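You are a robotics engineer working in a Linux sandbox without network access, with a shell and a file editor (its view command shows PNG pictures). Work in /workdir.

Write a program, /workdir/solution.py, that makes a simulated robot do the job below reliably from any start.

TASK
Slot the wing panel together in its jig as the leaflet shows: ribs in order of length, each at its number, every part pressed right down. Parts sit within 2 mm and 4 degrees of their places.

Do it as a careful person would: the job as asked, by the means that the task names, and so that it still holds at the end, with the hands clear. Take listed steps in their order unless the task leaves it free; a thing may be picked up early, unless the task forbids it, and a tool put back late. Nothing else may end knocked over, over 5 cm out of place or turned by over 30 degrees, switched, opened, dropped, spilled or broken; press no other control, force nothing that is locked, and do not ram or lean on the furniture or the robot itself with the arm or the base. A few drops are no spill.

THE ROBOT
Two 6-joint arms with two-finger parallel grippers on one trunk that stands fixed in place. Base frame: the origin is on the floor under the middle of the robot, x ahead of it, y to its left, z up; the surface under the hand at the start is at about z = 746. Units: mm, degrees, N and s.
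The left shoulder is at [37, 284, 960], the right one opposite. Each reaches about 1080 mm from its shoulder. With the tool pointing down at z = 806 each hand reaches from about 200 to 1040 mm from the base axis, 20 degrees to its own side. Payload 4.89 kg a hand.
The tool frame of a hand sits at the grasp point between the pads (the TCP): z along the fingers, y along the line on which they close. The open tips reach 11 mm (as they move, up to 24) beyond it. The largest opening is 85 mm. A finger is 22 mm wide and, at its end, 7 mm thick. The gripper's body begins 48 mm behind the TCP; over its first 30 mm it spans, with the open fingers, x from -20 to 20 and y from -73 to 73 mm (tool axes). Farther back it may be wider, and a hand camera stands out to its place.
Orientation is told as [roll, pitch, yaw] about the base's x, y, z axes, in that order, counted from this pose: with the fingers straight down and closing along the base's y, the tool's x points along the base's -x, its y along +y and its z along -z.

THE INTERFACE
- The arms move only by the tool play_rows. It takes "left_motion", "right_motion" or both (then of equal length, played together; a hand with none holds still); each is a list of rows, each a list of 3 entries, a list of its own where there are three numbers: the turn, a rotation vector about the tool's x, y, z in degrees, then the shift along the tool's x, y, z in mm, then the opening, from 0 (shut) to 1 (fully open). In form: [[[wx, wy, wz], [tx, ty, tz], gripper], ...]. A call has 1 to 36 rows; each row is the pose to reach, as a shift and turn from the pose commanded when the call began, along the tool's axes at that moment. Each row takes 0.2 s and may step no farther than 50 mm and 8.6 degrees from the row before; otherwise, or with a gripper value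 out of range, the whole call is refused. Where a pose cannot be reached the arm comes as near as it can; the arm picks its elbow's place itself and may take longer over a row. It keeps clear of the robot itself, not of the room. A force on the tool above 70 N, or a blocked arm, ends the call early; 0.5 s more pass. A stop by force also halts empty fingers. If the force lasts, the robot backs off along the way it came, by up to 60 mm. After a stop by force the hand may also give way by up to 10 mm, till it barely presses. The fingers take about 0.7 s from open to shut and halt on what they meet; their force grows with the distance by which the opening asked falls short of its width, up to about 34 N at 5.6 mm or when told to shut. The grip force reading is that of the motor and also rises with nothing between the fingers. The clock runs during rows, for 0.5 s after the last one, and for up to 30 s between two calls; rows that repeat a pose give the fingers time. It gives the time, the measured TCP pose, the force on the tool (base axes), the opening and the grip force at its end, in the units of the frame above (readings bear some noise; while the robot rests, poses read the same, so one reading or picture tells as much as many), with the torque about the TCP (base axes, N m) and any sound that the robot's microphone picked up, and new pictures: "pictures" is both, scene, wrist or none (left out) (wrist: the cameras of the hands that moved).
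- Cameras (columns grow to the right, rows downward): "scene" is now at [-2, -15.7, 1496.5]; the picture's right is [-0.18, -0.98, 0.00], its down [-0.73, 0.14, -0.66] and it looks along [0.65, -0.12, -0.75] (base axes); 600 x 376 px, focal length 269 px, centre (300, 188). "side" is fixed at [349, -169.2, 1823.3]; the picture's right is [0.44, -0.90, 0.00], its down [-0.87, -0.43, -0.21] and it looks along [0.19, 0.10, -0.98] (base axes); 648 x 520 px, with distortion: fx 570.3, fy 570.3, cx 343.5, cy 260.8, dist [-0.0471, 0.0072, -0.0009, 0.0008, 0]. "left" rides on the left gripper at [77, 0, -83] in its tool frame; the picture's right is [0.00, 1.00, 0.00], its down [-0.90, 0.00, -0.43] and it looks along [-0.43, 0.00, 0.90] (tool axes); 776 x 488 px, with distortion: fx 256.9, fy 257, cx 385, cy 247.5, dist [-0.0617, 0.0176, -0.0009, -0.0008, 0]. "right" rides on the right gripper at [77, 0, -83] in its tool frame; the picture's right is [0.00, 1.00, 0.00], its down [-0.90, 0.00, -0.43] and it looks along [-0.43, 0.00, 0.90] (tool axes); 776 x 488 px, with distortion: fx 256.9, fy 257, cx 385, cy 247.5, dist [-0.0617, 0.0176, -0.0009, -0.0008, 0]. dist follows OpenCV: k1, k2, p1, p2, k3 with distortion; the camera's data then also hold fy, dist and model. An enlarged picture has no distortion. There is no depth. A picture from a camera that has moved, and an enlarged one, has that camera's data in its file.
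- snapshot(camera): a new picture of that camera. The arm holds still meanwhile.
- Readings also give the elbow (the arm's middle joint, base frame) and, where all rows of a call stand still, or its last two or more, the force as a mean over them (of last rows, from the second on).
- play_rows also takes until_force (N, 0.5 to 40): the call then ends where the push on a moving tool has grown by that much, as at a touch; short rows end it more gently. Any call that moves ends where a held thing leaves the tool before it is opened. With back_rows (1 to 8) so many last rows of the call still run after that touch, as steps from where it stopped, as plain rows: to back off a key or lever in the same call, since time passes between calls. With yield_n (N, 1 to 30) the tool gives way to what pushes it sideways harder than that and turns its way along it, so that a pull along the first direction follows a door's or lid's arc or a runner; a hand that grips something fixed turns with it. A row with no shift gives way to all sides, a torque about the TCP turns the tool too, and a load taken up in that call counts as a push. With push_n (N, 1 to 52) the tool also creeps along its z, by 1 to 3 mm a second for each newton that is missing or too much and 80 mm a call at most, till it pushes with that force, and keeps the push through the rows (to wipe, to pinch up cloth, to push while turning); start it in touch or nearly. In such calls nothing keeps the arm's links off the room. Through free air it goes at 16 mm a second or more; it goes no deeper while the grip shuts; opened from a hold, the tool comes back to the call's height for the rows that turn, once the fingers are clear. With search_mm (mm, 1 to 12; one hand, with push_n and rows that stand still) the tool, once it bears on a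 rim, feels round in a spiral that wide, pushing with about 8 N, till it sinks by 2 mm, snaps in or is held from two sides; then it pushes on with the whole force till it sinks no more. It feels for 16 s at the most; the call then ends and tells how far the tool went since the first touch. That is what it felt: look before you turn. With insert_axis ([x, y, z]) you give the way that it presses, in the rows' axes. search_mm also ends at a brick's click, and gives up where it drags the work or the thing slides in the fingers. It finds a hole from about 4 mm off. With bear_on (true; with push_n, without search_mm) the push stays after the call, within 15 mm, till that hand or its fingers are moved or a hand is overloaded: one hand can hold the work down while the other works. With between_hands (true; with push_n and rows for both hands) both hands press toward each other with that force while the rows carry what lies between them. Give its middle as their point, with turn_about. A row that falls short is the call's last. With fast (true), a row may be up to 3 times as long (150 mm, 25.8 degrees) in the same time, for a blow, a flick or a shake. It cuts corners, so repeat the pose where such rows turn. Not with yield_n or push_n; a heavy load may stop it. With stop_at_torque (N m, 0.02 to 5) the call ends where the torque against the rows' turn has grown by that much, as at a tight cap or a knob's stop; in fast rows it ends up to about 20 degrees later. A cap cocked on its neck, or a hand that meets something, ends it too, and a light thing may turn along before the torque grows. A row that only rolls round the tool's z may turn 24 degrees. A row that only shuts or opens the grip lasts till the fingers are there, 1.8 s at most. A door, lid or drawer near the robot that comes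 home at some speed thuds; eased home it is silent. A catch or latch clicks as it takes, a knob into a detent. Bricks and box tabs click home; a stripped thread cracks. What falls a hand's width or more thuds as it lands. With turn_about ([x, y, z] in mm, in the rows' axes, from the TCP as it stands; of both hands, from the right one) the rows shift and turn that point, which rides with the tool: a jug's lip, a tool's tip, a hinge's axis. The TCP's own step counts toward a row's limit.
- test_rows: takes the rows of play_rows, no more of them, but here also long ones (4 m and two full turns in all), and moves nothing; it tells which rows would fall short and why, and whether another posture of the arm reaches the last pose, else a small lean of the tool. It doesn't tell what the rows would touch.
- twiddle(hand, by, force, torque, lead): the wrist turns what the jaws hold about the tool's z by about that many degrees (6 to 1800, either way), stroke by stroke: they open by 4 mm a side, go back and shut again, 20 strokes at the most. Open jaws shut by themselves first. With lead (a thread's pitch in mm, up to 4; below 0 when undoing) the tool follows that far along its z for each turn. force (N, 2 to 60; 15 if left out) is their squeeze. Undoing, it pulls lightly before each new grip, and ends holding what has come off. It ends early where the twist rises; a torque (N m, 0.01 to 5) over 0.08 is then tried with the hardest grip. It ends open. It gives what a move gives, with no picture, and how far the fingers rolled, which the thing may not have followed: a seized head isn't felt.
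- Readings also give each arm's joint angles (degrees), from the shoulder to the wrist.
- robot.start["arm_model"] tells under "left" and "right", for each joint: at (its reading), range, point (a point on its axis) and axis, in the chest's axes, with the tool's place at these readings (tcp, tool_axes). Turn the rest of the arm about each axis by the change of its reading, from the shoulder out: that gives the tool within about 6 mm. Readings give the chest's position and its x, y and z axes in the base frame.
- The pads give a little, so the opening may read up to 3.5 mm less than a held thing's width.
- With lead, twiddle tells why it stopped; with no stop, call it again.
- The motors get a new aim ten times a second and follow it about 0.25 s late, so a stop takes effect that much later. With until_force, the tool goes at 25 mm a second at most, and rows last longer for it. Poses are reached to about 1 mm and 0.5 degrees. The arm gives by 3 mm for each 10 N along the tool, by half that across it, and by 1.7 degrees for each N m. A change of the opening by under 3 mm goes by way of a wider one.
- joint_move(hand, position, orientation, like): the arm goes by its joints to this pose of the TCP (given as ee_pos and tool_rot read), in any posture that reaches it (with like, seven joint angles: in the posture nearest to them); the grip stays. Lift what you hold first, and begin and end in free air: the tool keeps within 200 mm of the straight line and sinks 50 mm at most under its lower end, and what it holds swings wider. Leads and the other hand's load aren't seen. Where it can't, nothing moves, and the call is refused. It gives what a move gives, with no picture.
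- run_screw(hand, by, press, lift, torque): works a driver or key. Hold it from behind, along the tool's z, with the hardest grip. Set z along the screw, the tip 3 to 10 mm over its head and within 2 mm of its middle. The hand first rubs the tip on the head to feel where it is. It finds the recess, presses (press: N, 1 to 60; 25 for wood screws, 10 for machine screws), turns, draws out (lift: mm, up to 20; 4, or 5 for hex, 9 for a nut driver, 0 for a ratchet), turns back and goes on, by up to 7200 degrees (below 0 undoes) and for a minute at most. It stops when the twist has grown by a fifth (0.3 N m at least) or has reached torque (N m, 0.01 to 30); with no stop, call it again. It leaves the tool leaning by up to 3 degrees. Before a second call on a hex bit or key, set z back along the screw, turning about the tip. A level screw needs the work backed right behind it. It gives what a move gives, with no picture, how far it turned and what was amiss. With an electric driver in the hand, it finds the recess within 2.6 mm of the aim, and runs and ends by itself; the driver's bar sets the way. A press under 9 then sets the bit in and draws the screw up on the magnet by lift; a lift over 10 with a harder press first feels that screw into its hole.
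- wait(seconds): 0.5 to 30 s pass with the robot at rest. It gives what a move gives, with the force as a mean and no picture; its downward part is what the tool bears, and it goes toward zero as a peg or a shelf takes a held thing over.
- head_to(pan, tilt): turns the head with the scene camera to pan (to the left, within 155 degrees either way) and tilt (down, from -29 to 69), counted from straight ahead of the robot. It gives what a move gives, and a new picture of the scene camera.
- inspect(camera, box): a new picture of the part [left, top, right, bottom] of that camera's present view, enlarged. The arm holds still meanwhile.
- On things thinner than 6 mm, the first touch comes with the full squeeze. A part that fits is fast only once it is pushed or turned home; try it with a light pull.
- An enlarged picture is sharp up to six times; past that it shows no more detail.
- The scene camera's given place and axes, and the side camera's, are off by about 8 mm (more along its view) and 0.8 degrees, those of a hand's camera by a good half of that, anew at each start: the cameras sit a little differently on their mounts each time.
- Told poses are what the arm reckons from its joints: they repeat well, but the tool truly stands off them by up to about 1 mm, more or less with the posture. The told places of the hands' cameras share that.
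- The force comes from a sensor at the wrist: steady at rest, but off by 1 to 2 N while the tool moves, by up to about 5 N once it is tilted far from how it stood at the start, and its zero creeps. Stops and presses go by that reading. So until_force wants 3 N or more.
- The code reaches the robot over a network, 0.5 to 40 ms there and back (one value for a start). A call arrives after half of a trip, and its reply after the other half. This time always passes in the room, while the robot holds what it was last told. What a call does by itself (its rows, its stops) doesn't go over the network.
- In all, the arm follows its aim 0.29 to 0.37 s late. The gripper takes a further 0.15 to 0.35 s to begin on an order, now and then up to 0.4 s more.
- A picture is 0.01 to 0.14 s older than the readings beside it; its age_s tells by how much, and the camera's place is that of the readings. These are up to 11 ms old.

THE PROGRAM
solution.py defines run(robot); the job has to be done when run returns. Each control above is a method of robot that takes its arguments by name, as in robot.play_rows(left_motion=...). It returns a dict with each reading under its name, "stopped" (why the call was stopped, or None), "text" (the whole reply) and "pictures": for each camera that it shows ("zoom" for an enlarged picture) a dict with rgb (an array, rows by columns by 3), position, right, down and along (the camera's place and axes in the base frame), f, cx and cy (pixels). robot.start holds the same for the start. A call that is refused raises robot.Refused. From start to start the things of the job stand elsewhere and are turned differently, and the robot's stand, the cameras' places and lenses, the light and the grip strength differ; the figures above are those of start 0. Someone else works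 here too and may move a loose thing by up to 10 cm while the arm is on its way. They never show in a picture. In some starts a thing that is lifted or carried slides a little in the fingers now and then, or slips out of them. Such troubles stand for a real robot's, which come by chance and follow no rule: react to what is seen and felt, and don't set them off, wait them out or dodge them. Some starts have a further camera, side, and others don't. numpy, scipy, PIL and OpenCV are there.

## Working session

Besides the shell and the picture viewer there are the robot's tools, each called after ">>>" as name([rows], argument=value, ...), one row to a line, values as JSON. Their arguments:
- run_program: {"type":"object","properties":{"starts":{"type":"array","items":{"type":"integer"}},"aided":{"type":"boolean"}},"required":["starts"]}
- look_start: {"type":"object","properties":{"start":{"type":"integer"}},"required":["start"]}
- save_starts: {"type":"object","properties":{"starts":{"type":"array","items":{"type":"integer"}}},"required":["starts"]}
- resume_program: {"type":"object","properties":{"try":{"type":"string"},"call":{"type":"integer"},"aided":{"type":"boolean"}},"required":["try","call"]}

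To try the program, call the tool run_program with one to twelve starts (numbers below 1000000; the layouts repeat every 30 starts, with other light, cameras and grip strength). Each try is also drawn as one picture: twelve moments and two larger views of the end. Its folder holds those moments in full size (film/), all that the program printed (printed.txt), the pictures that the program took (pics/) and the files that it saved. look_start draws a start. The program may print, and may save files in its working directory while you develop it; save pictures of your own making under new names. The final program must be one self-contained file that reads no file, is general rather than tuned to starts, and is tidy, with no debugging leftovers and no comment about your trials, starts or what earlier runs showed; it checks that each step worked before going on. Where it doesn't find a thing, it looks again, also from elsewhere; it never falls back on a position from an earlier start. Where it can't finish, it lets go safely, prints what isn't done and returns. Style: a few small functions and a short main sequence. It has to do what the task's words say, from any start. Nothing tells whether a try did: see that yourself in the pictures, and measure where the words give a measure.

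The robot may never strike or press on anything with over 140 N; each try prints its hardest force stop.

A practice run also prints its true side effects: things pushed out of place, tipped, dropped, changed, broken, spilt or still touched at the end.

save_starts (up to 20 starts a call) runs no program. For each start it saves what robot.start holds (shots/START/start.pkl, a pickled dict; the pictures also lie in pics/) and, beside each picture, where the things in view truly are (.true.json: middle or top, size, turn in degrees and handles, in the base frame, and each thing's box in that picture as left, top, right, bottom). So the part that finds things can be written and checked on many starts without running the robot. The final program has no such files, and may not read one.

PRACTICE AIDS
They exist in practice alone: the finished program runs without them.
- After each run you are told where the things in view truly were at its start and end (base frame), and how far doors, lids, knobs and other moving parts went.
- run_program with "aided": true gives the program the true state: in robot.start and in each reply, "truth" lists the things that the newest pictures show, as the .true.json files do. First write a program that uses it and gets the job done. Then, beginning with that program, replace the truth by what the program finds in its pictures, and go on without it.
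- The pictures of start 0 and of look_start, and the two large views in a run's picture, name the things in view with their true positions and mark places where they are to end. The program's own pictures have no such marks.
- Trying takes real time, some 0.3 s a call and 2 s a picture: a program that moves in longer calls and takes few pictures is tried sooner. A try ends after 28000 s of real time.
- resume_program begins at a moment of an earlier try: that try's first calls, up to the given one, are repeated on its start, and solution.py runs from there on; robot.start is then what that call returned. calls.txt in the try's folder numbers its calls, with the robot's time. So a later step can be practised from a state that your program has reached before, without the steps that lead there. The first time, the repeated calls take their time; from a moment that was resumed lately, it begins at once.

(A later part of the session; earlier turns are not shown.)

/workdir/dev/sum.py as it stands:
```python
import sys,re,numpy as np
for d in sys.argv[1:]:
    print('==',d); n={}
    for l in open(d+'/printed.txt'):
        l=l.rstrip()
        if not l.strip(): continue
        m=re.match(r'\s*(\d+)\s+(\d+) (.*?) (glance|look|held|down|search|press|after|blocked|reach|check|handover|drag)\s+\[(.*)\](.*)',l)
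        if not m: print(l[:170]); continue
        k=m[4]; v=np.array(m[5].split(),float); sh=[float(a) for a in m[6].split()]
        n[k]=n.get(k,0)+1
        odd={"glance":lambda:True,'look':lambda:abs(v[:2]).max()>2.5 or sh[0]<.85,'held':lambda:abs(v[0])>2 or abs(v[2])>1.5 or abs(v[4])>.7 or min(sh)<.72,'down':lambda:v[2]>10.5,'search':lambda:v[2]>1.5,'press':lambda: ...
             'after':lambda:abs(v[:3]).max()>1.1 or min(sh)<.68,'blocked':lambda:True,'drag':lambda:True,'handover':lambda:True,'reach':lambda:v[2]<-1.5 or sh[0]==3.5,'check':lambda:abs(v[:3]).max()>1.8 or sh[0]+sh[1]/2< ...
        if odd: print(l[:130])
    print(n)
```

>>> run_program(starts=[237,83,100,102,104,107,109,112,114,118,125,133], aided=true)

```text
start 237: the program ran to its end; ended at 714 s after 358 calls; force stops 0; side effects: none; picture: runs/045_start237/film.png
truly, at the start (base frame, mm): wing rib middle [609.0, 413.0, 766.0], turned -90.0 degrees; wing rib middle [591.0, 386.0, 764.0], turned -90.0 degrees; wing rib middle [622.0, 359.0, 767.0], turned -90.0 degrees; wing rib middle [600.0, 332.0, 765.0], turned -90.0 degrees; wing rib middle [586.0, 305.0, 763.0], turned -90.0 degrees; wing rib middle [613.0, 278.0, 766.0], turned -90.0 degrees; wing rib middle [595.0, 251.0, 764.0], turned -90.0 degrees; wing rib middle [618.0, 224.0, 767.0], turned -90.0 degrees; wing rib middle [604.0, 197.0, 765.0], turned -90.0 degrees; main spar middle [660.0, -262.0, 761.0], turned 0.0 degrees; rear spar middle [589.0, -78.0, 758.0], turned 155.0 degrees; top spar middle [655.0, -235.0, 750.0], turned 0.0 degrees; leading edge strip middle [718.0, -481.0, 746.0], turned 10.0 degrees; trailing edge strip middle [660.0, -396.0, 756.0], turned 0.0 degrees; leaflet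 middle [884.0, 51.0, 873.0], turned -87.0 degrees; trim film roll middle [965.0, -390.0, 762.0], turned -78.0 degrees
truly, at the end (base frame, mm): wing rib middle [612.0, 8.0, 765.0], turned -90.0 degrees; wing rib middle [594.0, -144.0, 764.0], turned -90.0 degrees; wing rib middle [626.0, 122.0, 767.0], turned -90.0 degrees; wing rib middle [603.0, -68.0, 765.0], turned -90.0 degrees; wing rib middle [589.0, -183.0, 763.0], turned -90.0 degrees; wing rib middle [617.0, 46.0, 766.0], turned -90.0 degrees; wing rib middle [598.0, -106.0, 764.0], turned -90.0 degrees; wing rib middle [621.0, 84.0, 767.0], turned -90.0 degrees; wing rib middle [608.0, -30.0, 765.0], turned -90.0 degrees; main spar middle [564.0, -30.0, 761.0], turned 90.0 degrees; rear spar middle [610.0, -30.0, 758.0], turned 90.0 degrees; top spar middle [586.0, -30.0, 773.0], turned -90.0 degrees; leading edge strip middle [535.0, -30.0, 758.0], turned -90.0 degrees; trailing edge strip middle [684.0, -31.0, 756.0], turned -103.0 degrees; yellow video lead middle [586.0, 519.0, 743.0]; red power lead middle [558.0, 675.0, 742.0]

start 83: the program ran to its end; ended at 637 s after 339 calls; force stops 0; side effects: none; picture: runs/045_start83/film.png
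truly, at the start (base frame, mm): wing rib middle [659.0, 463.0, 766.0], turned -90.0 degrees; wing rib middle [641.0, 436.0, 764.0], turned -90.0 degrees; wing rib middle [672.0, 409.0, 767.0], turned -90.0 degrees; wing rib middle [650.0, 382.0, 765.0], turned -90.0 degrees; wing rib middle [636.0, 355.0, 763.0], turned -90.0 degrees; wing rib middle [683.0, 328.0, 766.0], turned -91.0 degrees; wing rib middle [645.0, 301.0, 764.0], turned -90.0 degrees; wing rib middle [668.0, 274.0, 767.0], turned -90.0 degrees; wing rib middle [654.0, 247.0, 765.0], turned -90.0 degrees; main spar middle [710.0, -212.0, 761.0], turned 0.0 degrees; rear spar middle [710.0, -243.0, 758.0], turned 0.0 degrees; top spar middle [710.0, -274.0, 762.0], turned 0.0 degrees; leading edge strip middle [710.0, -307.0, 758.0], turned 0.0 degrees; trailing edge strip middle [710.0, -346.0, 756.0], turned 0.0 degrees; yellow video lead middle [636.0, 569.0, 743.0]; yellow video plug middle [729.0, 545.0, 746.0], turned -90.0 degrees
truly, at the end (base frame, mm): wing rib middle [663.0, 58.0, 765.0], turned -90.0 degrees; wing rib middle [645.0, -94.0, 764.0], turned -90.0 degrees; wing rib middle [676.0, 172.0, 767.0], turned -90.0 degrees; wing rib middle [654.0, -18.0, 765.0], turned -90.0 degrees; wing rib middle [640.0, -132.0, 763.0], turned -90.0 degrees; wing rib middle [667.0, 96.0, 766.0], turned -90.0 degrees; wing rib middle [649.0, -56.0, 764.0], turned -90.0 degrees; wing rib middle [672.0, 134.0, 767.0], turned -90.0 degrees; wing rib middle [658.0, 20.0, 765.0], turned -90.0 degrees; main spar middle [614.0, 20.0, 761.0], turned -90.0 degrees; rear spar middle [660.0, 20.0, 758.0], turned 90.0 degrees; top spar middle [636.0, 20.0, 773.0], turned -90.0 degrees; leading edge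 strip middle [585.0, 20.0, 758.0], turned -90.0 degrees; trailing edge strip middle [734.0, 19.0, 756.0], turned -103.0 degrees; yellow video lead middle [636.0, 569.0, 743.0]; red power lead middle [608.0, 725.0, 742.0]

start 100: the program ran to its end; ended at 938 s after 466 calls; force stops 0; side effects: none; picture: runs/045_start100/film.png
truly, at the start (base frame, mm): wing rib middle [609.0, 413.0, 766.0], turned -90.0 degrees; wing rib middle [591.0, 386.0, 764.0], turned -90.0 degrees; wing rib middle [622.0, 359.0, 767.0], turned -90.0 degrees; wing rib middle [600.0, 332.0, 765.0], turned -90.0 degrees; wing rib middle [586.0, 305.0, 763.0], turned -90.0 degrees; wing rib middle [613.0, 278.0, 766.0], turned -90.0 degrees; wing rib middle [595.0, 251.0, 764.0], turned -90.0 degrees; wing rib middle [618.0, 224.0, 767.0], turned -90.0 degrees; wing rib middle [604.0, 197.0, 765.0], turned -90.0 degrees; main spar middle [660.0, -262.0, 761.0], turned 0.0 degrees; rear spar middle [593.0, -50.0, 758.0], turned 12.0 degrees; top spar middle [640.0, -324.0, 762.0], turned 0.0 degrees; leading edge strip middle [660.0, -357.0, 758.0], turned 0.0 degrees; trailing edge strip middle [660.0, -396.0, 756.0], turned 0.0 degrees; yellow video plug middle [679.0, 495.0, 746.0], turned -90.0 degrees; yellow video lead middle [586.0, 519.0, 743.0]
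truly, at the end (base frame, mm): wing rib middle [612.0, 8.0, 765.0], turned -90.0 degrees; wing rib middle [594.0, -144.0, 764.0], turned -90.0 degrees; wing rib middle [626.0, 122.0, 767.0], turned -90.0 degrees; wing rib middle [603.0, -68.0, 765.0], turned -90.0 degrees; wing rib middle [589.0, -183.0, 763.0], turned -90.0 degrees; wing rib middle [617.0, 46.0, 766.0], turned -90.0 degrees; wing rib middle [598.0, -106.0, 764.0], turned -90.0 degrees; wing rib middle [621.0, 84.0, 767.0], turned -90.0 degrees; wing rib middle [608.0, -30.0, 765.0], turned -90.0 degrees; main spar middle [564.0, -30.0, 761.0], turned 90.0 degrees; rear spar middle [610.0, -30.0, 758.0], turned 90.0 degrees; top spar middle [586.0, -30.0, 773.0], turned -90.0 degrees; leading edge strip middle [535.0, -30.0, 758.0], turned -90.0 degrees; trailing edge strip middle [684.0, -31.0, 756.0], turned -103.0 degrees; yellow video lead middle [586.0, 519.0, 743.0]; red power lead middle [558.0, 675.0, 742.0]

start 102: the program ran to its end; ended at 948 s after 496 calls; force stops 0; side effects: none; picture: runs/045_start102/film.png
truly, at the start (base frame, mm): wing rib middle [708.0, 413.0, 766.0], turned -90.0 degrees; wing rib middle [690.0, 386.0, 764.0], turned -90.0 degrees; wing rib middle [722.0, 359.0, 767.0], turned -90.0 degrees; wing rib middle [699.0, 332.0, 765.0], turned -90.0 degrees; wing rib middle [686.0, 305.0, 763.0], turned -90.0 degrees; wing rib middle [713.0, 278.0, 766.0], turned -90.0 degrees; wing rib middle [695.0, 251.0, 764.0], turned -90.0 degrees; wing rib middle [717.0, 224.0, 767.0], turned -90.0 degrees; wing rib middle [704.0, 197.0, 765.0], turned -90.0 degrees; main spar middle [760.0, -262.0, 761.0], turned 0.0 degrees; rear spar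 middle [760.0, -293.0, 758.0], turned 0.0 degrees; top spar middle [760.0, -324.0, 762.0], turned 0.0 degrees; leading edge strip middle [760.0, -357.0, 758.0], turned 0.0 degrees; trailing edge strip middle [760.0, -396.0, 756.0], turned 0.0 degrees; yellow video lead middle [686.0, 520.0, 743.0]; yellow video plug middle [778.0, 495.0, 746.0], turned -90.0 degrees
truly, at the end (base frame, mm): wing rib middle [712.0, 8.0, 765.0], turned -90.0 degrees; wing rib middle [694.0, -144.0, 764.0], turned -90.0 degrees; wing rib middle [726.0, 122.0, 767.0], turned -90.0 degrees; wing rib middle [703.0, -68.0, 765.0], turned -90.0 degrees; wing rib middle [689.0, -182.0, 763.0], turned -90.0 degrees; wing rib middle [716.0, 46.0, 766.0], turned -90.0 degrees; wing rib middle [698.0, -106.0, 764.0], turned -90.0 degrees; wing rib middle [721.0, 84.0, 767.0], turned -90.0 degrees; wing rib middle [707.0, -30.0, 765.0], turned -90.0 degrees; main spar middle [664.0, -30.0, 761.0], turned -90.0 degrees; rear spar middle [710.0, -30.0, 758.0], turned -90.0 degrees; top spar middle [686.0, -29.0, 773.0], turned -90.0 degrees; leading edge strip middle [635.0, -30.0, 758.0], turned -90.0 degrees; trailing edge strip middle [784.0, -30.0, 756.0], turned -103.0 degrees; yellow video lead middle [686.0, 520.0, 743.0]; red power lead middle [658.0, 675.0, 742.0]

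start 104: the program ran to its end; ended at 868 s after 427 calls; force stops 0; side effects: none; picture: runs/045_start104/film.png
truly, at the start (base frame, mm): wing rib middle [709.0, 263.0, 766.0], turned -90.0 degrees; wing rib middle [691.0, 236.0, 764.0], turned -90.0 degrees; wing rib middle [722.0, 209.0, 767.0], turned -90.0 degrees; wing rib middle [700.0, 182.0, 765.0], turned -90.0 degrees; wing rib middle [686.0, 155.0, 763.0], turned -90.0 degrees; wing rib middle [713.0, 128.0, 766.0], turned -90.0 degrees; wing rib middle [695.0, 101.0, 764.0], turned -90.0 degrees; wing rib middle [717.0, 74.0, 767.0], turned -90.0 degrees; wing rib middle [704.0, 47.0, 765.0], turned -90.0 degrees; main spar middle [760.0, -412.0, 761.0], turned 0.0 degrees; rear spar middle [663.0, -207.0, 758.0], turned 164.0 degrees; top spar middle [760.0, -474.0, 762.0], turned 0.0 degrees; leading edge strip middle [760.0, -507.0, 758.0], turned 0.0 degrees; trailing edge strip middle [760.0, -546.0, 756.0], turned 0.0 degrees; yellow video lead middle [686.0, 369.0, 743.0]; yellow video plug middle [779.0, 345.0, 746.0], turned -90.0 degrees
truly, at the end (base frame, mm): wing rib middle [712.0, -143.0, 765.0], turned -90.0 degrees; wing rib middle [694.0, -295.0, 764.0], turned -90.0 degrees; wing rib middle [726.0, -29.0, 767.0], turned -90.0 degrees; wing rib middle [703.0, -219.0, 765.0], turned -90.0 degrees; wing rib middle [690.0, -332.0, 763.0], turned -90.0 degrees; wing rib middle [717.0, -105.0, 766.0], turned -90.0 degrees; wing rib middle [699.0, -257.0, 764.0], turned -90.0 degrees; wing rib middle [721.0, -67.0, 767.0], turned -90.0 degrees; wing rib middle [708.0, -181.0, 765.0], turned -90.0 degrees; main spar middle [664.0, -181.0, 761.0],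 turned 90.0 degrees; rear spar middle [710.0, -181.0, 758.0], turned 90.0 degrees; top spar middle [686.0, -180.0, 773.0], turned -90.0 degrees; leading edge strip middle [635.0, -181.0, 758.0], turned -90.0 degrees; trailing edge strip middle [784.0, -180.0, 756.0], turned -103.0 degrees; red power lead middle [658.0, 525.0, 742.0]; yellow video lead middle [686.0, 369.0, 743.0]

start 107: the program ran to its end; ended at 650 s after 346 calls; force stops 0; side effects: none; picture: runs/045_start107/film.png
truly, at the start (base frame, mm): wing rib middle [609.0, 363.0, 766.0], turned -90.0 degrees; wing rib middle [591.0, 336.0, 764.0], turned -90.0 degrees; wing rib middle [622.0, 309.0, 767.0], turned -90.0 degrees; wing rib middle [600.0, 282.0, 765.0], turned -90.0 degrees; wing rib middle [586.0, 255.0, 763.0], turned -90.0 degrees; wing rib middle [613.0, 228.0, 766.0], turned -90.0 degrees; wing rib middle [595.0, 201.0, 764.0], turned -90.0 degrees; wing rib middle [618.0, 174.0, 767.0], turned -90.0 degrees; wing rib middle [604.0, 147.0, 765.0], turned -90.0 degrees; main spar middle [660.0, -312.0, 761.0], turned 0.0 degrees; rear spar middle [576.0, -2.0, 758.0], turned -9.0 degrees; top spar middle [660.0, -374.0, 762.0], turned 0.0 degrees; leading edge strip middle [660.0, -407.0, 758.0], turned 0.0 degrees; trailing edge strip middle [660.0, -446.0, 756.0], turned 0.0 degrees; yellow video plug middle [679.0, 445.0, 746.0], turned -90.0 degrees; yellow video plug middle [679.0, 495.0, 746.0], turned -90.0 degrees
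truly, at the end (base frame, mm): wing rib middle [613.0, -42.0, 765.0], turned -90.0 degrees; wing rib middle [594.0, -194.0, 764.0], turned -90.0 degrees; wing rib middle [626.0, 72.0, 767.0], turned -90.0 degrees; wing rib middle [603.0, -118.0, 765.0], turned -90.0 degrees; wing rib middle [589.0, -232.0, 763.0], turned -89.0 degrees; wing rib middle [617.0, -4.0, 766.0], turned -90.0 degrees; wing rib middle [599.0, -156.0, 764.0], turned -90.0 degrees; wing rib middle [622.0, 34.0, 767.0], turned -90.0 degrees; wing rib middle [608.0, -80.0, 765.0], turned -90.0 degrees; main spar middle [564.0, -80.0, 761.0], turned 90.0 degrees; rear spar middle [610.0, -80.0, 758.0], turned 90.0 degrees; top spar middle [586.0, -81.0, 773.0], turned -90.0 degrees; leading edge strip middle [535.0, -80.0, 758.0], turned -90.0 degrees; trailing edge strip middle [684.0, -81.0, 756.0], turned -103.0 degrees; yellow video lead middle [586.0, 469.0, 743.0]; red power lead middle [558.0, 625.0, 742.0]

start 109: the program ran to its end; ended at 692 s after 362 calls; force stops 0; side effects: none; picture: runs/045_start109/film.png
truly, at the start (base frame, mm): wing rib middle [659.0, 413.0, 766.0], turned -90.0 degrees; wing rib middle [641.0, 386.0, 764.0], turned -90.0 degrees; wing rib middle [672.0, 359.0, 767.0], turned -90.0 degrees; wing rib middle [650.0, 332.0, 765.0], turned -90.0 degrees; wing rib middle [636.0, 305.0, 763.0], turned -90.0 degrees; wing rib middle [663.0, 278.0, 766.0], turned -90.0 degrees; wing rib middle [645.0, 251.0, 764.0], turned -90.0 degrees; wing rib middle [668.0, 224.0, 767.0], turned -90.0 degrees; wing rib middle [654.0, 197.0, 765.0], turned -90.0 degrees; main spar middle [710.0, -262.0, 761.0], turned 0.0 degrees; rear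 spar middle [685.0, -103.0, 758.0], turned -171.0 degrees; top spar middle [710.0, -324.0, 762.0], turned 0.0 degrees; leading edge strip middle [796.0, -465.0, 746.0], turned -172.0 degrees; trailing edge strip middle [710.0, -396.0, 756.0], turned 0.0 degrees; yellow video lead middle [636.0, 519.0, 743.0]; yellow video plug middle [729.0, 495.0, 746.0], turned -90.0 degrees
truly, at the end (base frame, mm): wing rib middle [663.0, 8.0, 765.0], turned -90.0 degrees; wing rib middle [644.0, -144.0, 764.0], turned -90.0 degrees; wing rib middle [676.0, 122.0, 767.0], turned -90.0 degrees; wing rib middle [653.0, -68.0, 765.0], turned -90.0 degrees; wing rib middle [640.0, -182.0, 763.0], turned -90.0 degrees; wing rib middle [667.0, 46.0, 766.0], turned -90.0 degrees; wing rib middle [649.0, -106.0, 764.0], turned -90.0 degrees; wing rib middle [672.0, 84.0, 767.0], turned -90.0 degrees; wing rib middle [658.0, -30.0, 765.0], turned -90.0 degrees; main spar middle [614.0, -30.0, 761.0], turned 90.0 degrees; rear spar middle [660.0, -30.0, 758.0], turned 90.0 degrees; top spar middle [636.0, -30.0, 773.0], turned -90.0 degrees; leading edge strip middle [585.0, -30.0, 758.0], turned -90.0 degrees; trailing edge strip middle [734.0, -30.0, 756.0], turned -103.0 degrees; yellow video lead middle [636.0, 519.0, 743.0]; red power lead middle [608.0, 675.0, 742.0]

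start 112: the program ran to its end; ended at 839 s after 432 calls; force stops 0; side effects: none; picture: runs/045_start112/film.png
truly, at the start (base frame, mm): wing rib middle [609.0, 413.0, 766.0], turned -90.0 degrees; wing rib middle [591.0, 386.0, 764.0], turned -90.0 degrees; wing rib middle [622.0, 359.0, 767.0], turned -90.0 degrees; wing rib middle [600.0, 332.0, 765.0], turned -90.0 degrees; wing rib middle [586.0, 305.0, 763.0], turned -90.0 degrees; wing rib middle [613.0, 278.0, 766.0], turned -90.0 degrees; wing rib middle [595.0, 251.0, 764.0], turned -90.0 degrees; wing rib middle [618.0, 224.0, 767.0], turned -90.0 degrees; wing rib middle [604.0, 197.0, 765.0], turned -90.0 degrees; main spar middle [660.0, -262.0, 761.0], turned 0.0 degrees; rear spar middle [598.0, -50.0, 758.0], turned 51.0 degrees; top spar middle [670.0, -324.0, 762.0], turned 0.0 degrees; leading edge strip middle [660.0, -357.0, 758.0], turned 0.0 degrees; trailing edge strip middle [660.0, -396.0, 756.0], turned 0.0 degrees; yellow video plug middle [679.0, 495.0, 746.0], turned -90.0 degrees; yellow video lead middle [586.0, 519.0, 743.0]
truly, at the end (base frame, mm): wing rib middle [612.0, 8.0, 765.0], turned -90.0 degrees; wing rib middle [594.0, -144.0, 764.0], turned -90.0 degrees; wing rib middle [625.0, 122.0, 767.0], turned -90.0 degrees; wing rib middle [603.0, -68.0, 765.0], turned -90.0 degrees; wing rib middle [590.0, -182.0, 763.0], turned -90.0 degrees; wing rib middle [616.0, 46.0, 766.0], turned -90.0 degrees; wing rib middle [599.0, -106.0, 764.0], turned -90.0 degrees; wing rib middle [621.0, 84.0, 767.0], turned -90.0 degrees; wing rib middle [608.0, -30.0, 765.0], turned -90.0 degrees; main spar middle [564.0, -30.0, 761.0], turned 90.0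 degrees; rear spar middle [610.0, -30.0, 758.0], turned 90.0 degrees; top spar middle [586.0, -30.0, 773.0], turned -90.0 degrees; leading edge strip middle [535.0, -30.0, 758.0], turned -90.0 degrees; trailing edge strip middle [684.0, -30.0, 756.0], turned -103.0 degrees; yellow video lead middle [586.0, 519.0, 743.0]; red power lead middle [558.0, 675.0, 742.0]

start 114: the program ran to its end; ended at 686 s after 357 calls; force stops 0; side effects: none; picture: runs/045_start114/film.png
truly, at the start (base frame, mm): wing rib middle [609.0, 363.0, 766.0], turned -90.0 degrees; wing rib middle [591.0, 336.0, 764.0], turned -90.0 degrees; wing rib middle [622.0, 309.0, 767.0], turned -90.0 degrees; wing rib middle [600.0, 282.0, 765.0], turned -90.0 degrees; wing rib middle [586.0, 255.0, 763.0], turned -90.0 degrees; wing rib middle [613.0, 228.0, 766.0], turned -90.0 degrees; wing rib middle [595.0, 201.0, 764.0], turned -90.0 degrees; wing rib middle [618.0, 174.0, 767.0], turned -90.0 degrees; wing rib middle [604.0, 147.0, 765.0], turned -90.0 degrees; main spar middle [660.0, -312.0, 761.0], turned 0.0 degrees; rear spar middle [578.0, -30.0, 758.0], turned -36.0 degrees; top spar middle [660.0, -374.0, 762.0], turned 0.0 degrees; leading edge strip middle [660.0, -407.0, 758.0], turned 0.0 degrees; trailing edge strip middle [660.0, -446.0, 756.0], turned 0.0 degrees; yellow video lead middle [586.0, 469.0, 743.0]; yellow video plug middle [679.0, 445.0, 746.0], turned -90.0 degrees
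truly, at the end (base frame, mm): wing rib middle [612.0, -42.0, 765.0], turned -90.0 degrees; wing rib middle [594.0, -194.0, 764.0], turned -90.0 degrees; wing rib middle [626.0, 72.0, 767.0], turned -90.0 degrees; wing rib middle [603.0, -118.0, 765.0], turned -90.0 degrees; wing rib middle [589.0, -232.0, 763.0], turned -90.0 degrees; wing rib middle [617.0, -4.0, 766.0], turned -90.0 degrees; wing rib middle [598.0, -156.0, 764.0], turned -90.0 degrees; wing rib middle [622.0, 34.0, 767.0], turned -90.0 degrees; wing rib middle [608.0, -80.0, 765.0], turned -90.0 degrees; main spar middle [564.0, -80.0, 761.0], turned -90.0 degrees; rear spar middle [610.0, -80.0, 758.0], turned 90.0 degrees; top spar middle [586.0, -80.0, 773.0], turned -90.0 degrees; leading edge strip middle [535.0, -80.0, 758.0], turned -90.0 degrees; trailing edge strip middle [684.0, -81.0, 756.0], turned -103.0 degrees; yellow video lead middle [586.0, 469.0, 743.0]; red power lead middle [558.0, 625.0, 742.0]

start 118: the program ran to its end; ended at 660 s after 353 calls; force stops 0; side effects: none; picture: runs/045_start118/film.png
truly, at the start (base frame, mm): wing rib middle [659.0, 363.0, 766.0], turned -90.0 degrees; wing rib middle [641.0, 336.0, 764.0], turned -90.0 degrees; wing rib middle [672.0, 309.0, 767.0], turned -90.0 degrees; wing rib middle [650.0, 282.0, 765.0], turned -90.0 degrees; wing rib middle [636.0, 255.0, 763.0], turned -90.0 degrees; wing rib middle [663.0, 228.0, 766.0], turned -90.0 degrees; wing rib middle [645.0, 201.0, 764.0], turned -90.0 degrees; wing rib middle [668.0, 174.0, 767.0], turned -90.0 degrees; wing rib middle [654.0, 147.0, 765.0], turned -90.0 degrees; main spar middle [710.0, -312.0, 761.0], turned 0.0 degrees; rear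 spar middle [703.0, -90.0, 758.0], turned 33.0 degrees; top spar middle [710.0, -374.0, 762.0], turned 0.0 degrees; leading edge strip middle [710.0, -407.0, 758.0], turned 0.0 degrees; trailing edge strip middle [710.0, -446.0, 756.0], turned 0.0 degrees; yellow video lead middle [636.0, 469.0, 743.0]; yellow video plug middle [729.0, 445.0, 746.0], turned -90.0 degrees
truly, at the end (base frame, mm): wing rib middle [662.0, -42.0, 765.0], turned -90.0 degrees; wing rib middle [644.0, -195.0, 764.0], turned -90.0 degrees; wing rib middle [676.0, 72.0, 767.0], turned -90.0 degrees; wing rib middle [653.0, -118.0, 765.0], turned -90.0 degrees; wing rib middle [639.0, -232.0, 763.0], turned -90.0 degrees; wing rib middle [667.0, -4.0, 766.0], turned -90.0 degrees; wing rib middle [648.0, -156.0, 764.0], turned -90.0 degrees; wing rib middle [671.0, 33.0, 767.0], turned -90.0 degrees; wing rib middle [657.0, -81.0, 765.0], turned -90.0 degrees; main spar middle [614.0, -80.0, 761.0], turned 90.0 degrees; rear spar middle [660.0, -80.0, 758.0], turned -90.0 degrees; top spar middle [635.0, -80.0, 773.0], turned -90.0 degrees; leading edge strip middle [585.0, -80.0, 758.0], turned -90.0 degrees; trailing edge strip middle [734.0, -81.0, 756.0], turned -103.0 degrees; red power lead middle [608.0, 625.0, 742.0]; yellow video lead middle [636.0, 469.0, 743.0]

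start 125: the program ran to its end; ended at 651 s after 341 calls; force stops 0; side effects: none; picture: runs/045_start125/film.png
truly, at the start (base frame, mm): wing rib middle [659.0, 463.0, 766.0], turned -90.0 degrees; wing rib middle [641.0, 436.0, 764.0], turned -90.0 degrees; wing rib middle [672.0, 409.0, 767.0], turned -90.0 degrees; wing rib middle [650.0, 382.0, 765.0], turned -90.0 degrees; wing rib middle [636.0, 355.0, 763.0], turned -90.0 degrees; wing rib middle [663.0, 328.0, 766.0], turned -90.0 degrees; wing rib middle [645.0, 301.0, 764.0], turned -90.0 degrees; wing rib middle [668.0, 274.0, 767.0], turned -90.0 degrees; wing rib middle [654.0, 247.0, 765.0], turned -90.0 degrees; main spar middle [710.0, -212.0, 761.0], turned 0.0 degrees; rear spar middle [710.0, -243.0, 758.0], turned 0.0 degrees; top spar middle [710.0, -274.0, 762.0], turned 0.0 degrees; leading edge strip middle [710.0, -307.0, 758.0], turned 0.0 degrees; trailing edge strip middle [710.0, -346.0, 756.0], turned 0.0 degrees; yellow video lead middle [636.0, 569.0, 743.0]; yellow video plug middle [729.0, 545.0, 746.0], turned -90.0 degrees
truly, at the end (base frame, mm): wing rib middle [662.0, 58.0, 765.0], turned -90.0 degrees; wing rib middle [645.0, -94.0, 764.0], turned -90.0 degrees; wing rib middle [676.0, 172.0, 767.0], turned -90.0 degrees; wing rib middle [653.0, -18.0, 765.0], turned -90.0 degrees; wing rib middle [640.0, -132.0, 763.0], turned -89.0 degrees; wing rib middle [667.0, 96.0, 766.0], turned -90.0 degrees; wing rib middle [649.0, -56.0, 764.0], turned -89.0 degrees; wing rib middle [671.0, 134.0, 767.0], turned -90.0 degrees; wing rib middle [658.0, 20.0, 765.0], turned -90.0 degrees; main spar middle [614.0, 19.0, 761.0], turned -90.0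 degrees; rear spar middle [660.0, 20.0, 758.0], turned 90.0 degrees; top spar middle [636.0, 20.0, 773.0], turned -90.0 degrees; leading edge strip middle [585.0, 20.0, 758.0], turned -90.0 degrees; trailing edge strip middle [734.0, 19.0, 756.0], turned -103.0 degrees; yellow video lead middle [636.0, 569.0, 743.0]; red power lead middle [608.0, 725.0, 742.0]

start 133: the program ran to its end; ended at 750 s after 359 calls; force stops 0; side effects: none; picture: runs/045_start133/film.png
truly, at the start (base frame, mm): wing rib middle [659.0, 263.0, 766.0], turned -90.0 degrees; wing rib middle [641.0, 236.0, 764.0], turned -90.0 degrees; wing rib middle [672.0, 209.0, 767.0], turned -90.0 degrees; wing rib middle [650.0, 182.0, 765.0], turned -90.0 degrees; wing rib middle [636.0, 155.0, 763.0], turned -90.0 degrees; wing rib middle [663.0, 128.0, 766.0], turned -90.0 degrees; wing rib middle [645.0, 101.0, 764.0], turned -90.0 degrees; wing rib middle [667.0, 74.0, 767.0], turned -90.0 degrees; wing rib middle [654.0, 47.0, 765.0], turned -90.0 degrees; main spar middle [710.0, -412.0, 761.0], turned 0.0 degrees; rear spar middle [682.0, -165.0, 758.0], turned -32.0 degrees; top spar middle [710.0, -474.0, 762.0], turned 0.0 degrees; leading edge strip middle [710.0, -507.0, 758.0], turned 0.0 degrees; trailing edge strip middle [710.0, -546.0, 756.0], turned 0.0 degrees; yellow video plug middle [729.0, 345.0, 746.0], turned -90.0 degrees; yellow video lead middle [636.0, 369.0, 743.0]
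truly, at the end (base frame, mm): wing rib middle [662.0, -142.0, 765.0], turned -90.0 degrees; wing rib middle [644.0, -294.0, 764.0], turned -90.0 degrees; wing rib middle [676.0, -28.0, 767.0], turned -90.0 degrees; wing rib middle [653.0, -218.0, 765.0], turned -90.0 degrees; wing rib middle [639.0, -333.0, 763.0], turned -90.0 degrees; wing rib middle [667.0, -104.0, 766.0], turned -90.0 degrees; wing rib middle [648.0, -256.0, 764.0], turned -90.0 degrees; wing rib middle [671.0, -66.0, 767.0], turned -90.0 degrees; wing rib middle [658.0, -180.0, 765.0], turned -90.0 degrees; main spar middle [614.0, -180.0, 761.0], turned -90.0 degrees; rear spar middle [660.0, -180.0, 758.0], turned 90.0 degrees; top spar middle [636.0, -180.0, 773.0], turned -90.0 degrees; leading edge strip middle [585.0, -180.0, 758.0], turned -90.0 degrees; trailing edge strip middle [734.0, -181.0, 756.0], turned -103.0 degrees; red power lead middle [608.0, 525.0, 742.0]; yellow video lead middle [636.0, 369.0, 743.0]
```

```bash
cd /workdir; python dev/sum.py runs/045_* | grep -v -E "^   ways|cal \[|^real|^\{" | cut -c1-135; python dev/stat.py 'runs/045*' | head -22
```

```text
== runs/045_start100
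  FOUND leading edge 2.07 [ 120.73 -325.76    0.  ] [ 0.  0. -0.] [ 121.57 -327.01    0.11] (0, [752.0, 764.0])
  71   162 rear spar look         [ 0.03 -0.6  -0.26  0.    0.05  0.12] 0.83 0.69
  93   202 leading edge look      [ 0.   -0.88  0.    0.    0.   -0.  ] 0.68 1.00
 126   272 trailing edge held     [-0.53  0.37 -1.25  0.4  -0.98 -0.16] 0.99 0.79
 166   354 rib 2 held             [-0.12 -0.57  0.33 -0.1   2.45  0.06] 0.97 0.84
DROP at [ 41.76 442.43  44.7 ] from [ 41.56 442.77   0.  ] opening 0.0
Looking again: the rib 4 slipped out of the fingers
TROUBLE 204 real 1273
  FOUND rib 4 1.97 [ 41.37 443.47   0.  ] [0.   0.   0.17] [ 40.34 442.72   0.11] (0, [752.0, 779.0])
 325   643 rib 8 after            [-0.21 -0.35  0.32 -0.15 -0.   -0.16] 0.79 0.56
   [334 t=660.6] stopped in row 9 (left hand): the held thing left the tool; the commanded pose is now the measured one []
DROP at [ 43.17 112.24  45.2 ] from [ 41.75 335.17   0.  ] opening 0.0
Looking again: the rib 9 slipped out of the fingers
TROUBLE 335 real 1737
 357   718 rib 9 glance           [-0.16  0.42 -0.05 -3.1  -0.28  0.32] 0.91 0.89
  FOUND rib 9 1.78 [ 40.63 287.94   8.62] [88.1  -0.27  7.21] [ 49.58 277.18   6.11] (90, [758.0, 762.0])
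 364   729 rib 9 look             [ 0.    0.   -0.12 -0.    0.   -0.  ] 0.84 1.00
 365   731 rib 9 reach            [ 0.08 -0.08 -1.11 -0.1   0.04  0.05] 3.50 13.19 38.60
   [368 t=737.3] stopped in row 16 (left hand): the held thing left the tool; the commanded pose is now the measured one ['heard: thud'
DROP at [-108.53    5.02  128.37] from [ 40.89 287.78   8.72] opening 0.0
Looking again: the rib 9 slipped out of the fingers
TROUBLE 369 real 1892
 387   770 trailing edge check    [ 0.24 -1.45 -2.21 -5.01  0.09  0.02] 0.52 0.65
 391   799 rib 9 glance           [-0.27  2.35  0.39  0.7  -0.55 -0.51] 0.91 0.77
  FOUND rib 9 2.20 [-116.68    5.02   -8.25] [ 89.78   1.41 -13.71] [-118.31   -5.22  -11.89] (90, [740.0, 744.0])
 396   809 rib 9 look             [ 0.33 -1.29 -0.39  0.56  0.23  1.18] 0.84 0.80
 399   813 rib 9 reach            [-0.01 -0.35 -1.26 -0.1  -0.33  0.16] 3.50 13.19 38.60
 405   824 rib 9 held             [-0.27 -0.6  -2.39 -0.13 -3.32  0.19] 0.93 0.90
 407   828 rib 9 handover         [-0.41  0.   -0.29 -0.15 -0.2   0.04]
The wing panel is together.
== runs/045_start102
  86   182 leading edge held      [-0.04 -0.05 -1.72 -0.35 -0.12 -0.38] 0.87 1.00
DROP at [ 42.4  444.42  45.  ] from [ 42.2  443.25   0.  ] opening 0.0
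Looking again: the rib 4 slipped out of the fingers
TROUBLE 187 real 1198
  FOUND rib 4 2.07 [ 40.82 442.71   0.  ] [ 0.    0.   -0.02] [ 41.42 443.05   0.19] (0, [752.0, 779.0])
   [236 t=452.3] stopped in row 8 (left hand): the held thing left the tool; the commanded pose is now the measured one []
DROP at [45.36 27.58 44.5 ] from [ 42.18 227.09   0.  ] opening 0.0
Looking again: the rib 5 slipped out of the fingers
TROUBLE 237 real 1346
 252   478 leading edge check     [-0.11  1.25  1.9  -0.16 -0.08  0.03] 0.75 0.66
 255   487 leading edge after     [-0.33  0.43  0.03 -0.4   0.   -0.04] 0.95 0.59
 259   512 rib 5 glance           [ 0.23 -0.47  0.1  -3.75 -0.27  0.02] 1.00 1.00
  FOUND rib 5 1.72 [ 41.39 211.4   -8.49] [90.76  0.45  0.14] [ 42.02 201.75 -11.81] (90, [740.0, 744.0])
 267   525 rib 5 reach            [ 0.19  0.13 -7.37 -0.1   0.04 -0.  ] 3.50 14.05 77.60
 271   529 rib 5 reach            [-0.31  0.27 -1.46 -0.1   0.04 -0.  ] 3.50 9.24 93.60
 277   540 rib 5 held             [-0.57 -3.25 -2.53 -1.06 -1.29  1.86] 0.74 0.82
 279   544 rib 5 handover         [-0.12  0.02  0.28 -0.02  0.02 -0.27]
 288   561 rib 5 held             [-0.12  0.19 -6.05  0.2  -1.3  -0.2 ] 0.90 1.00
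 338   647 rib 7 after            [-0.07 -0.25  0.6  -0.    0.09  0.2 ] 0.82 0.66
DROP at [ 42.06 334.9   44.8 ] from [ 42.31 335.13   0.  ] opening 0.0
Looking again: the rib 9 slipped out of the fingers
TROUBLE 367 real 1831
 381   715 leading edge check     [ 1.63  0.36 -1.95  4.72  0.13  0.04] 0.79 0.61
 388   752 rib 9 glance           [-0.06 -1.17 -0.24 -2.75  0.08  0.68] 0.86 0.77
  FOUND rib 9 2.19 [ 42.22 332.27   9.16] [-88.15   0.05  -0.49] [ 43.81 340.47   6.19] (90, [758.0, 762.0])
 395   763 rib 9 look             [ 0.    0.    0.23 -0.   -0.   -0.  ] 0.83 1.00
 396   764 rib 9 reach            [ 0.15  0.45 -1.58 -0.2   0.13 -0.04] 3.50 13.22 38.60
Looking again: the rib 9 has to be taken anew
TROUBLE 398 real 1977
 428   824 rib 9 look             [ 0.   -0.   -0.08 -0.    0.   -0.  ] 0.75 1.00
 429   826 rib 9 reach            [ 0.28 -0.44 -1.48  0.    0.03 -0.  ] 3.50 13.19 38.60
 435   838 rib 9 held             [-1.44 -0.1  -3.38 -0.33 -3.69 -0.2 ] 0.96 0.84
 437   842 rib 9 handover         [-0.01 -0.06  0.18  0.38  0.23 -0.29]
The wing panel is together.
== runs/045_start104
  72   163 rear spar look         [-0.86  0.94 -0.13  0.62 -0.13  0.16] 0.81 0.82
 126   266 trailing edge search   [ 0.2  -0.34  5.54  0.05 -0.35 -0.06]
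 128   281 trailing edge search   [ 0.16 -0.34  5.58  0.05 -0.25 -0.06]
 135   299 trailing edge search   [ 0.3  -0.16  2.52  0.05 -0.1  -0.05]
 137   314 trailing edge search   [ 0.3  -0.16  2.52  0.05 -0.1  -0.05]
 143   331 trailing edge search   [-0.19 -0.13  2.48  0.15 -0.12 -0.09]
 145   346 trailing edge search   [-0.19 -0.13  2.48  0.15 -0.12 -0.09]
 153   366 trailing edge search   [-0.05 -0.26  5.28  0.2  -0.12  0.07]
 155   380 trailing edge search   [-0.05 -0.26  5.28  0.2  -0.12  0.07]
Looking again: the trailing edge does not go into its slots
TROUBLE 158 real 1201
 337   701 rib 7 held             [-0.05  0.56  0.61  0.    1.43  0.  ] 0.70 0.87
 345   712 rib 7 after            [-0.16 -0.2   0.42 -0.2   0.2  -0.24] 0.89 0.66
 364   749 rib 8 after            [-0.57  0.25  0.78  0.3  -0.    0.12] 0.79 0.56
 426   861 rib 1 check            [ 2.17 -0.89 -0.3  -0.18  0.2  -0.25] 0.90 0.69
 426   861 rib 2 check            [ 2.33 -0.05  0.12  0.2   0.52 -0.26] 0.89 0.75
 426   861 rib 3 check            [ 1.99 -1.25 -0.1  -1.04  0.46 -0.15] 0.88 0.71
The wing panel is together.
== runs/045_start107
 278   530 rib 8 held             [ 0.09 -0.72 -0.09 -0.2   1.36 -0.  ] 0.80 0.81
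The wing panel is together.
== runs/045_start109
  FOUND leading edge 1.66 [ 208.19 -438.41  -12.  ] [   0.      0.   -171.59] [ 207.92 -434.16  -12.16] (0, [740.0, 752.0])
  71   157 rear spar look         [-1.22  0.9  -0.25 -0.31 -0.2   0.35] 0.83 0.81
  91   191 leading edge look      [-0.07 -2.86  0.    0.    0.   -0.02] 0.80 1.00
  93   193 leading edge look      [ 0.   -0.68  0.    0.    0.    0.  ] 0.60 1.00
 292   550 rib 8 held             [ 0.   -0.3   0.87 -0.2  -0.13  0.12] 0.67 0.88
The wing panel is together.
== runs/045_start112
DROP at [ 57.41 -20.25  45.3 ] from [ 57.85 -20.41   0.  ] opening 0.0
Looking again: the rear spar slipped out of the fingers
TROUBLE 44 real 597
  FOUND rear spar 2.20 [ 57.41 -19.26   0.  ] [ 0.    0.   51.21] [ 57.69 -20.34  -0.01] (0, [752.0, 765.0])
 176   369 rib 1 after            [-0.56  0.06 -0.2  -0.2   0.22 -0.34] 0.90 0.44
Looking again: the rib 1 is not down in its place
TROUBLE 176 real 1137
   [286 t=569.6] stopped in row 4 (left hand): the held thing left the tool; the commanded pose is now the measured one []
DROP at [ 41.89 362.19  45.6 ] from [ 42.59 361.93   0.  ] opening 0.0
Looking again: the rib 6 slipped out of the fingers
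TROUBLE 287 real 1456
  FOUND rib 6 2.14 [ 42.31 362.31   0.  ] [0.   0.   0.15] [ 42.06 361.66  -0.01] (0, [752.0, 777.0])
 329   654 rib 6 after            [ 0.42 -0.37  0.36  0.05 -0.89  0.3 ] 0.88 0.47
 361   709 rib 8 held             [ 0.43 -0.56  0.18 -0.05  0.94 -0.08] 0.74 0.87
 370   725 rib 8 after            [-0.12 -0.38  0.51  0.2  -0.23  0.07] 0.81 0.56
 390   759 rib 9 after            [ 0.27  0.2   0.64  0.   -0.01  0.16] 0.84 0.67
The wing panel is together.
== runs/045_start114
 186   386 rib 3 held             [0.16 0.4  0.44 0.3  0.11 0.08] 0.94 0.65
 316   611 rib 9 after            [-0.   -0.2   0.83  0.   -0.   -0.16] 0.87 0.66
 356   679 trailing edge after    [-1.17 -0.18  0.93  0.    0.01 -0.12] 0.95 0.90
The wing panel is together.
== runs/045_start118
  FOUND leading edge 1.98 [ 120.25 -325.59    0.  ] [ 0.    0.   -0.04] [ 120.42 -326.76    0.63] (0, [752.0, 764.0])
  69   161 rear spar look         [-0.14  0.09  0.37  0.18 -0.07  0.13] 0.81 0.75
  92   198 leading edge look      [-0.  -1.2  0.   0.   0.  -0. ] 0.68 1.00
 263   496 rib 7 held             [ 0.96 -0.8   0.31  0.25  0.23  0.32] 0.71 0.85
 284   534 rib 8 held             [ 0.55 -0.63 -0.08  0.15  1.39 -0.08] 0.72 0.94
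 350   650 trailing edge check    [-0.09 -0.14  0.82 -0.8   0.07 -0.02] 0.40 0.58
 352   652 trailing edge after    [-1.13  0.05  0.92 -0.15 -0.    0.03] 0.94 0.93
The wing panel is together.
== runs/045_start125
 278   531 rib 8 after            [ 0.07 -0.   -0.38  0.25  1.29  0.05] 0.67 1.00
 299   570 rib 9 after            [ 0.54 -0.4  -0.28 -0.2  -0.2   0.2 ] 0.79 0.65
The wing panel is together.
== runs/045_start133
 120   271 trailing edge held     [ 2.24 -0.85 -0.14  0.05  0.07 -0.08] 0.99 1.00
 215   464 rib 4 after            [-0.    0.35 -0.23 -0.05 -0.58  0.32] 0.92 0.61
The wing panel is together.
== runs/045_start237
  FOUND leading edge 1.66 [ 179.08 -450.48  -12.  ] [   0.      0.   -169.67] [ 178.92 -450.89  -11.78] (0, [740.0, 752.0])
  FOUND top spar 1.74 [ 115.62 -204.44  -12.  ] [   0.      0.   -179.58] [ 116.15 -204.83  -11.78] (0, [740.0, 760.0])
  65   149 main spar after        [ 0.85  0.1  -0.3  -0.3  -0.1   0.13] 0.98 0.65
 316   640 top spar reach         [-0.46 -0.44 -9.42  0.   -0.2   0.06] 7.82 4.00 19.00
 320   644 top spar reach         [-0.37  0.82 -9.22 -0.    0.   -0.34] 6.74 4.00 -19.00
 324   649 top spar reach         [-0.17  0.7  -3.82 -0.1  -0.    0.26] 8.75 4.00 57.00
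 355   704 trailing edge check    [-0.22 -0.04 -0.56 -1.48 -0.14  0.11] 0.45 0.43
The wing panel is together.
== runs/045_start83
The wing panel is together.
045_start100/pr  1:-0.3*  2:+0.9*  3:-0.0*  4:-0.3*  5:+0.4   6:+0.5*  7:-0.6*  8:+0.1*  9:+0.3* 
045_start102/pr  1:+0.6   2:-0.7*  3:+1.4*  4:+0.1   5:+0.7*  6:-0.4*  7:+0.2   8:-0.0   9:+1.0* 
045_start104/pr  1:-1.2*  2:-0.1*  3:+0.1*  4:+0.1   5:+0.1*  6:-0.5*  7:+0.4   8:-0.5*  9:+0.3* 
045_start107/pr  1:+0.4   2:+0.4*  3:-0.5*  4:-0.2*  5:+0.2   6:-0.3*  7:+0.4*  8:+0.3   9:-0.5* 
045_start109/pr  1:-0.8*  2:+0.7   3:+0.0*  4:-0.2*  5:+0.2*  6:+0.7*  7:+0.1*  8:-0.8*  9:-0.4* 
045_start112/pr  1:-0.3*  2:+0.5*  3:-0.6*  4:-0.2   5:-0.2*  6:+0.5*  7:-0.5   8:-0.5*  9:+0.3  
045_start114/pr  1:+0.1*  2:-0.2*  3:-0.3   4:-0.0   5:+0.6*  6:-0.7*  7:+0.9*  8:+0.7   9:+0.0* 
045_start118/pr  1:+0.4   2:+0.2   3:+0.8*  4:+0.7   5:+0.8*  6:+0.3   7:+0.7*  8:+0.1*  9:+0.4  
045_start125/pr  1:-0.6*  2:-0.2*  3:+0.3*  4:+0.2*  5:+1.0   6:+0.2   7:+0.1   8:+0.4   9:+0.6* 
045_start133/pr  1:-0.2*  2:+0.9*  3:-0.1   4:-0.8*  5:+0.7*  6:+0.5*  7:-0.6*  8:+0.2*  9:+0.5  
045_start237/pr  1:-0.3   2:+0.0   3:+0.9*  4:-0.2*  5:+0.5*  6:+0.1*  7:-0.5   8:+0.8   9:+0.5  
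045_start83/pri  1:-0.6*  2:+0.3*  3:+0.3*  4:+1.3*  5:+0.5   6:+0.1*  7:+1.0   8:+0.6   9:+0.9* 
1 12 press x mean/sd -0.23 0.51 y -0.25 0.35 searched 0.67
2 12 press x mean/sd 0.22 0.45 y -0.22 0.43 searched 0.75
3 12 press x mean/sd 0.21 0.57 y 0.16 0.37 searched 0.83
4 12 press x mean/sd 0.04 0.5 y -0.02 0.4 searched 0.58
5 12 press x mean/sd 0.45 0.32 y -0.17 0.56 searched 0.67
6 12 press x mean/sd 0.09 0.44 y -0.21 0.54 searched 0.83
7 12 press x mean/sd 0.15 0.55 y -0.09 0.42 searched 0.5
8 12 press x mean/sd 0.12 0.48 y -0.19 0.4 searched 0.5
9 12 press x mean/sd 0.33 0.42 y -0.13 0.27 searched 0.67
first stop heights [ 0  9 27  0  1  0  0  3  6  1 37 24  0  0  0  0  0  0  0  0  0  0  0]
```

```bash
cd /workdir && ls src dev && wc -l src/* && cat dev/final.sh
```

```text
dev:
base1.py
base2.py
base3.py
build.sh
cal0.py
cams.pkl
dbg.py
drops.py
ed.py
explore_head.py
final.sh
final1.py
good1.py
good2.py
ik.py
lib.py
lint.py
mont.py
p1.py
p2.py
prep.py
prof.py
res.py
resume.py
score.py
show.py
stat.py
sum.py
sv
t1.py
t10.py
t11.py
t12.py
t13.py
t14.py
t15.py
t16.py
t17.py
t18.py
t19.py
t2.py
t20.py
t21.py
t22.py
t23.py
t24.py
t25.py
t26.out
t26.py
t27.py
t28.py
t29.py
t3.py
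t30.py
t31.py
t4.py
t5.py
t6.py
t7.py
t8.py
t9.py
x1.py
x2.py
x3.py

src:
a_geom.py
b_kit.py
c_view.py
d_fit.py
e_hand.py
f_find.py
g_work.py
h_main.py
   78 src/a_geom.py
  166 src/b_kit.py
  127 src/c_view.py
   85 src/d_fit.py
  182 src/e_hand.py
  199 src/f_find.py
  322 src/g_work.py
  111 src/h_main.py
 1270 total
#!/bin/bash
# final.sh: builds the tidy solution.py (no debug lines)
cd /workdir
python - <<'PY'
import glob,re
parts=[''.join(l for l in open(f) if '#DBG' not in l).strip('\n') for f in sorted(glob.glob('src/[a-y]_*.py'))]
open('solution.py','w').write('\n\n\n'.join(parts)+'\n')
PY
```

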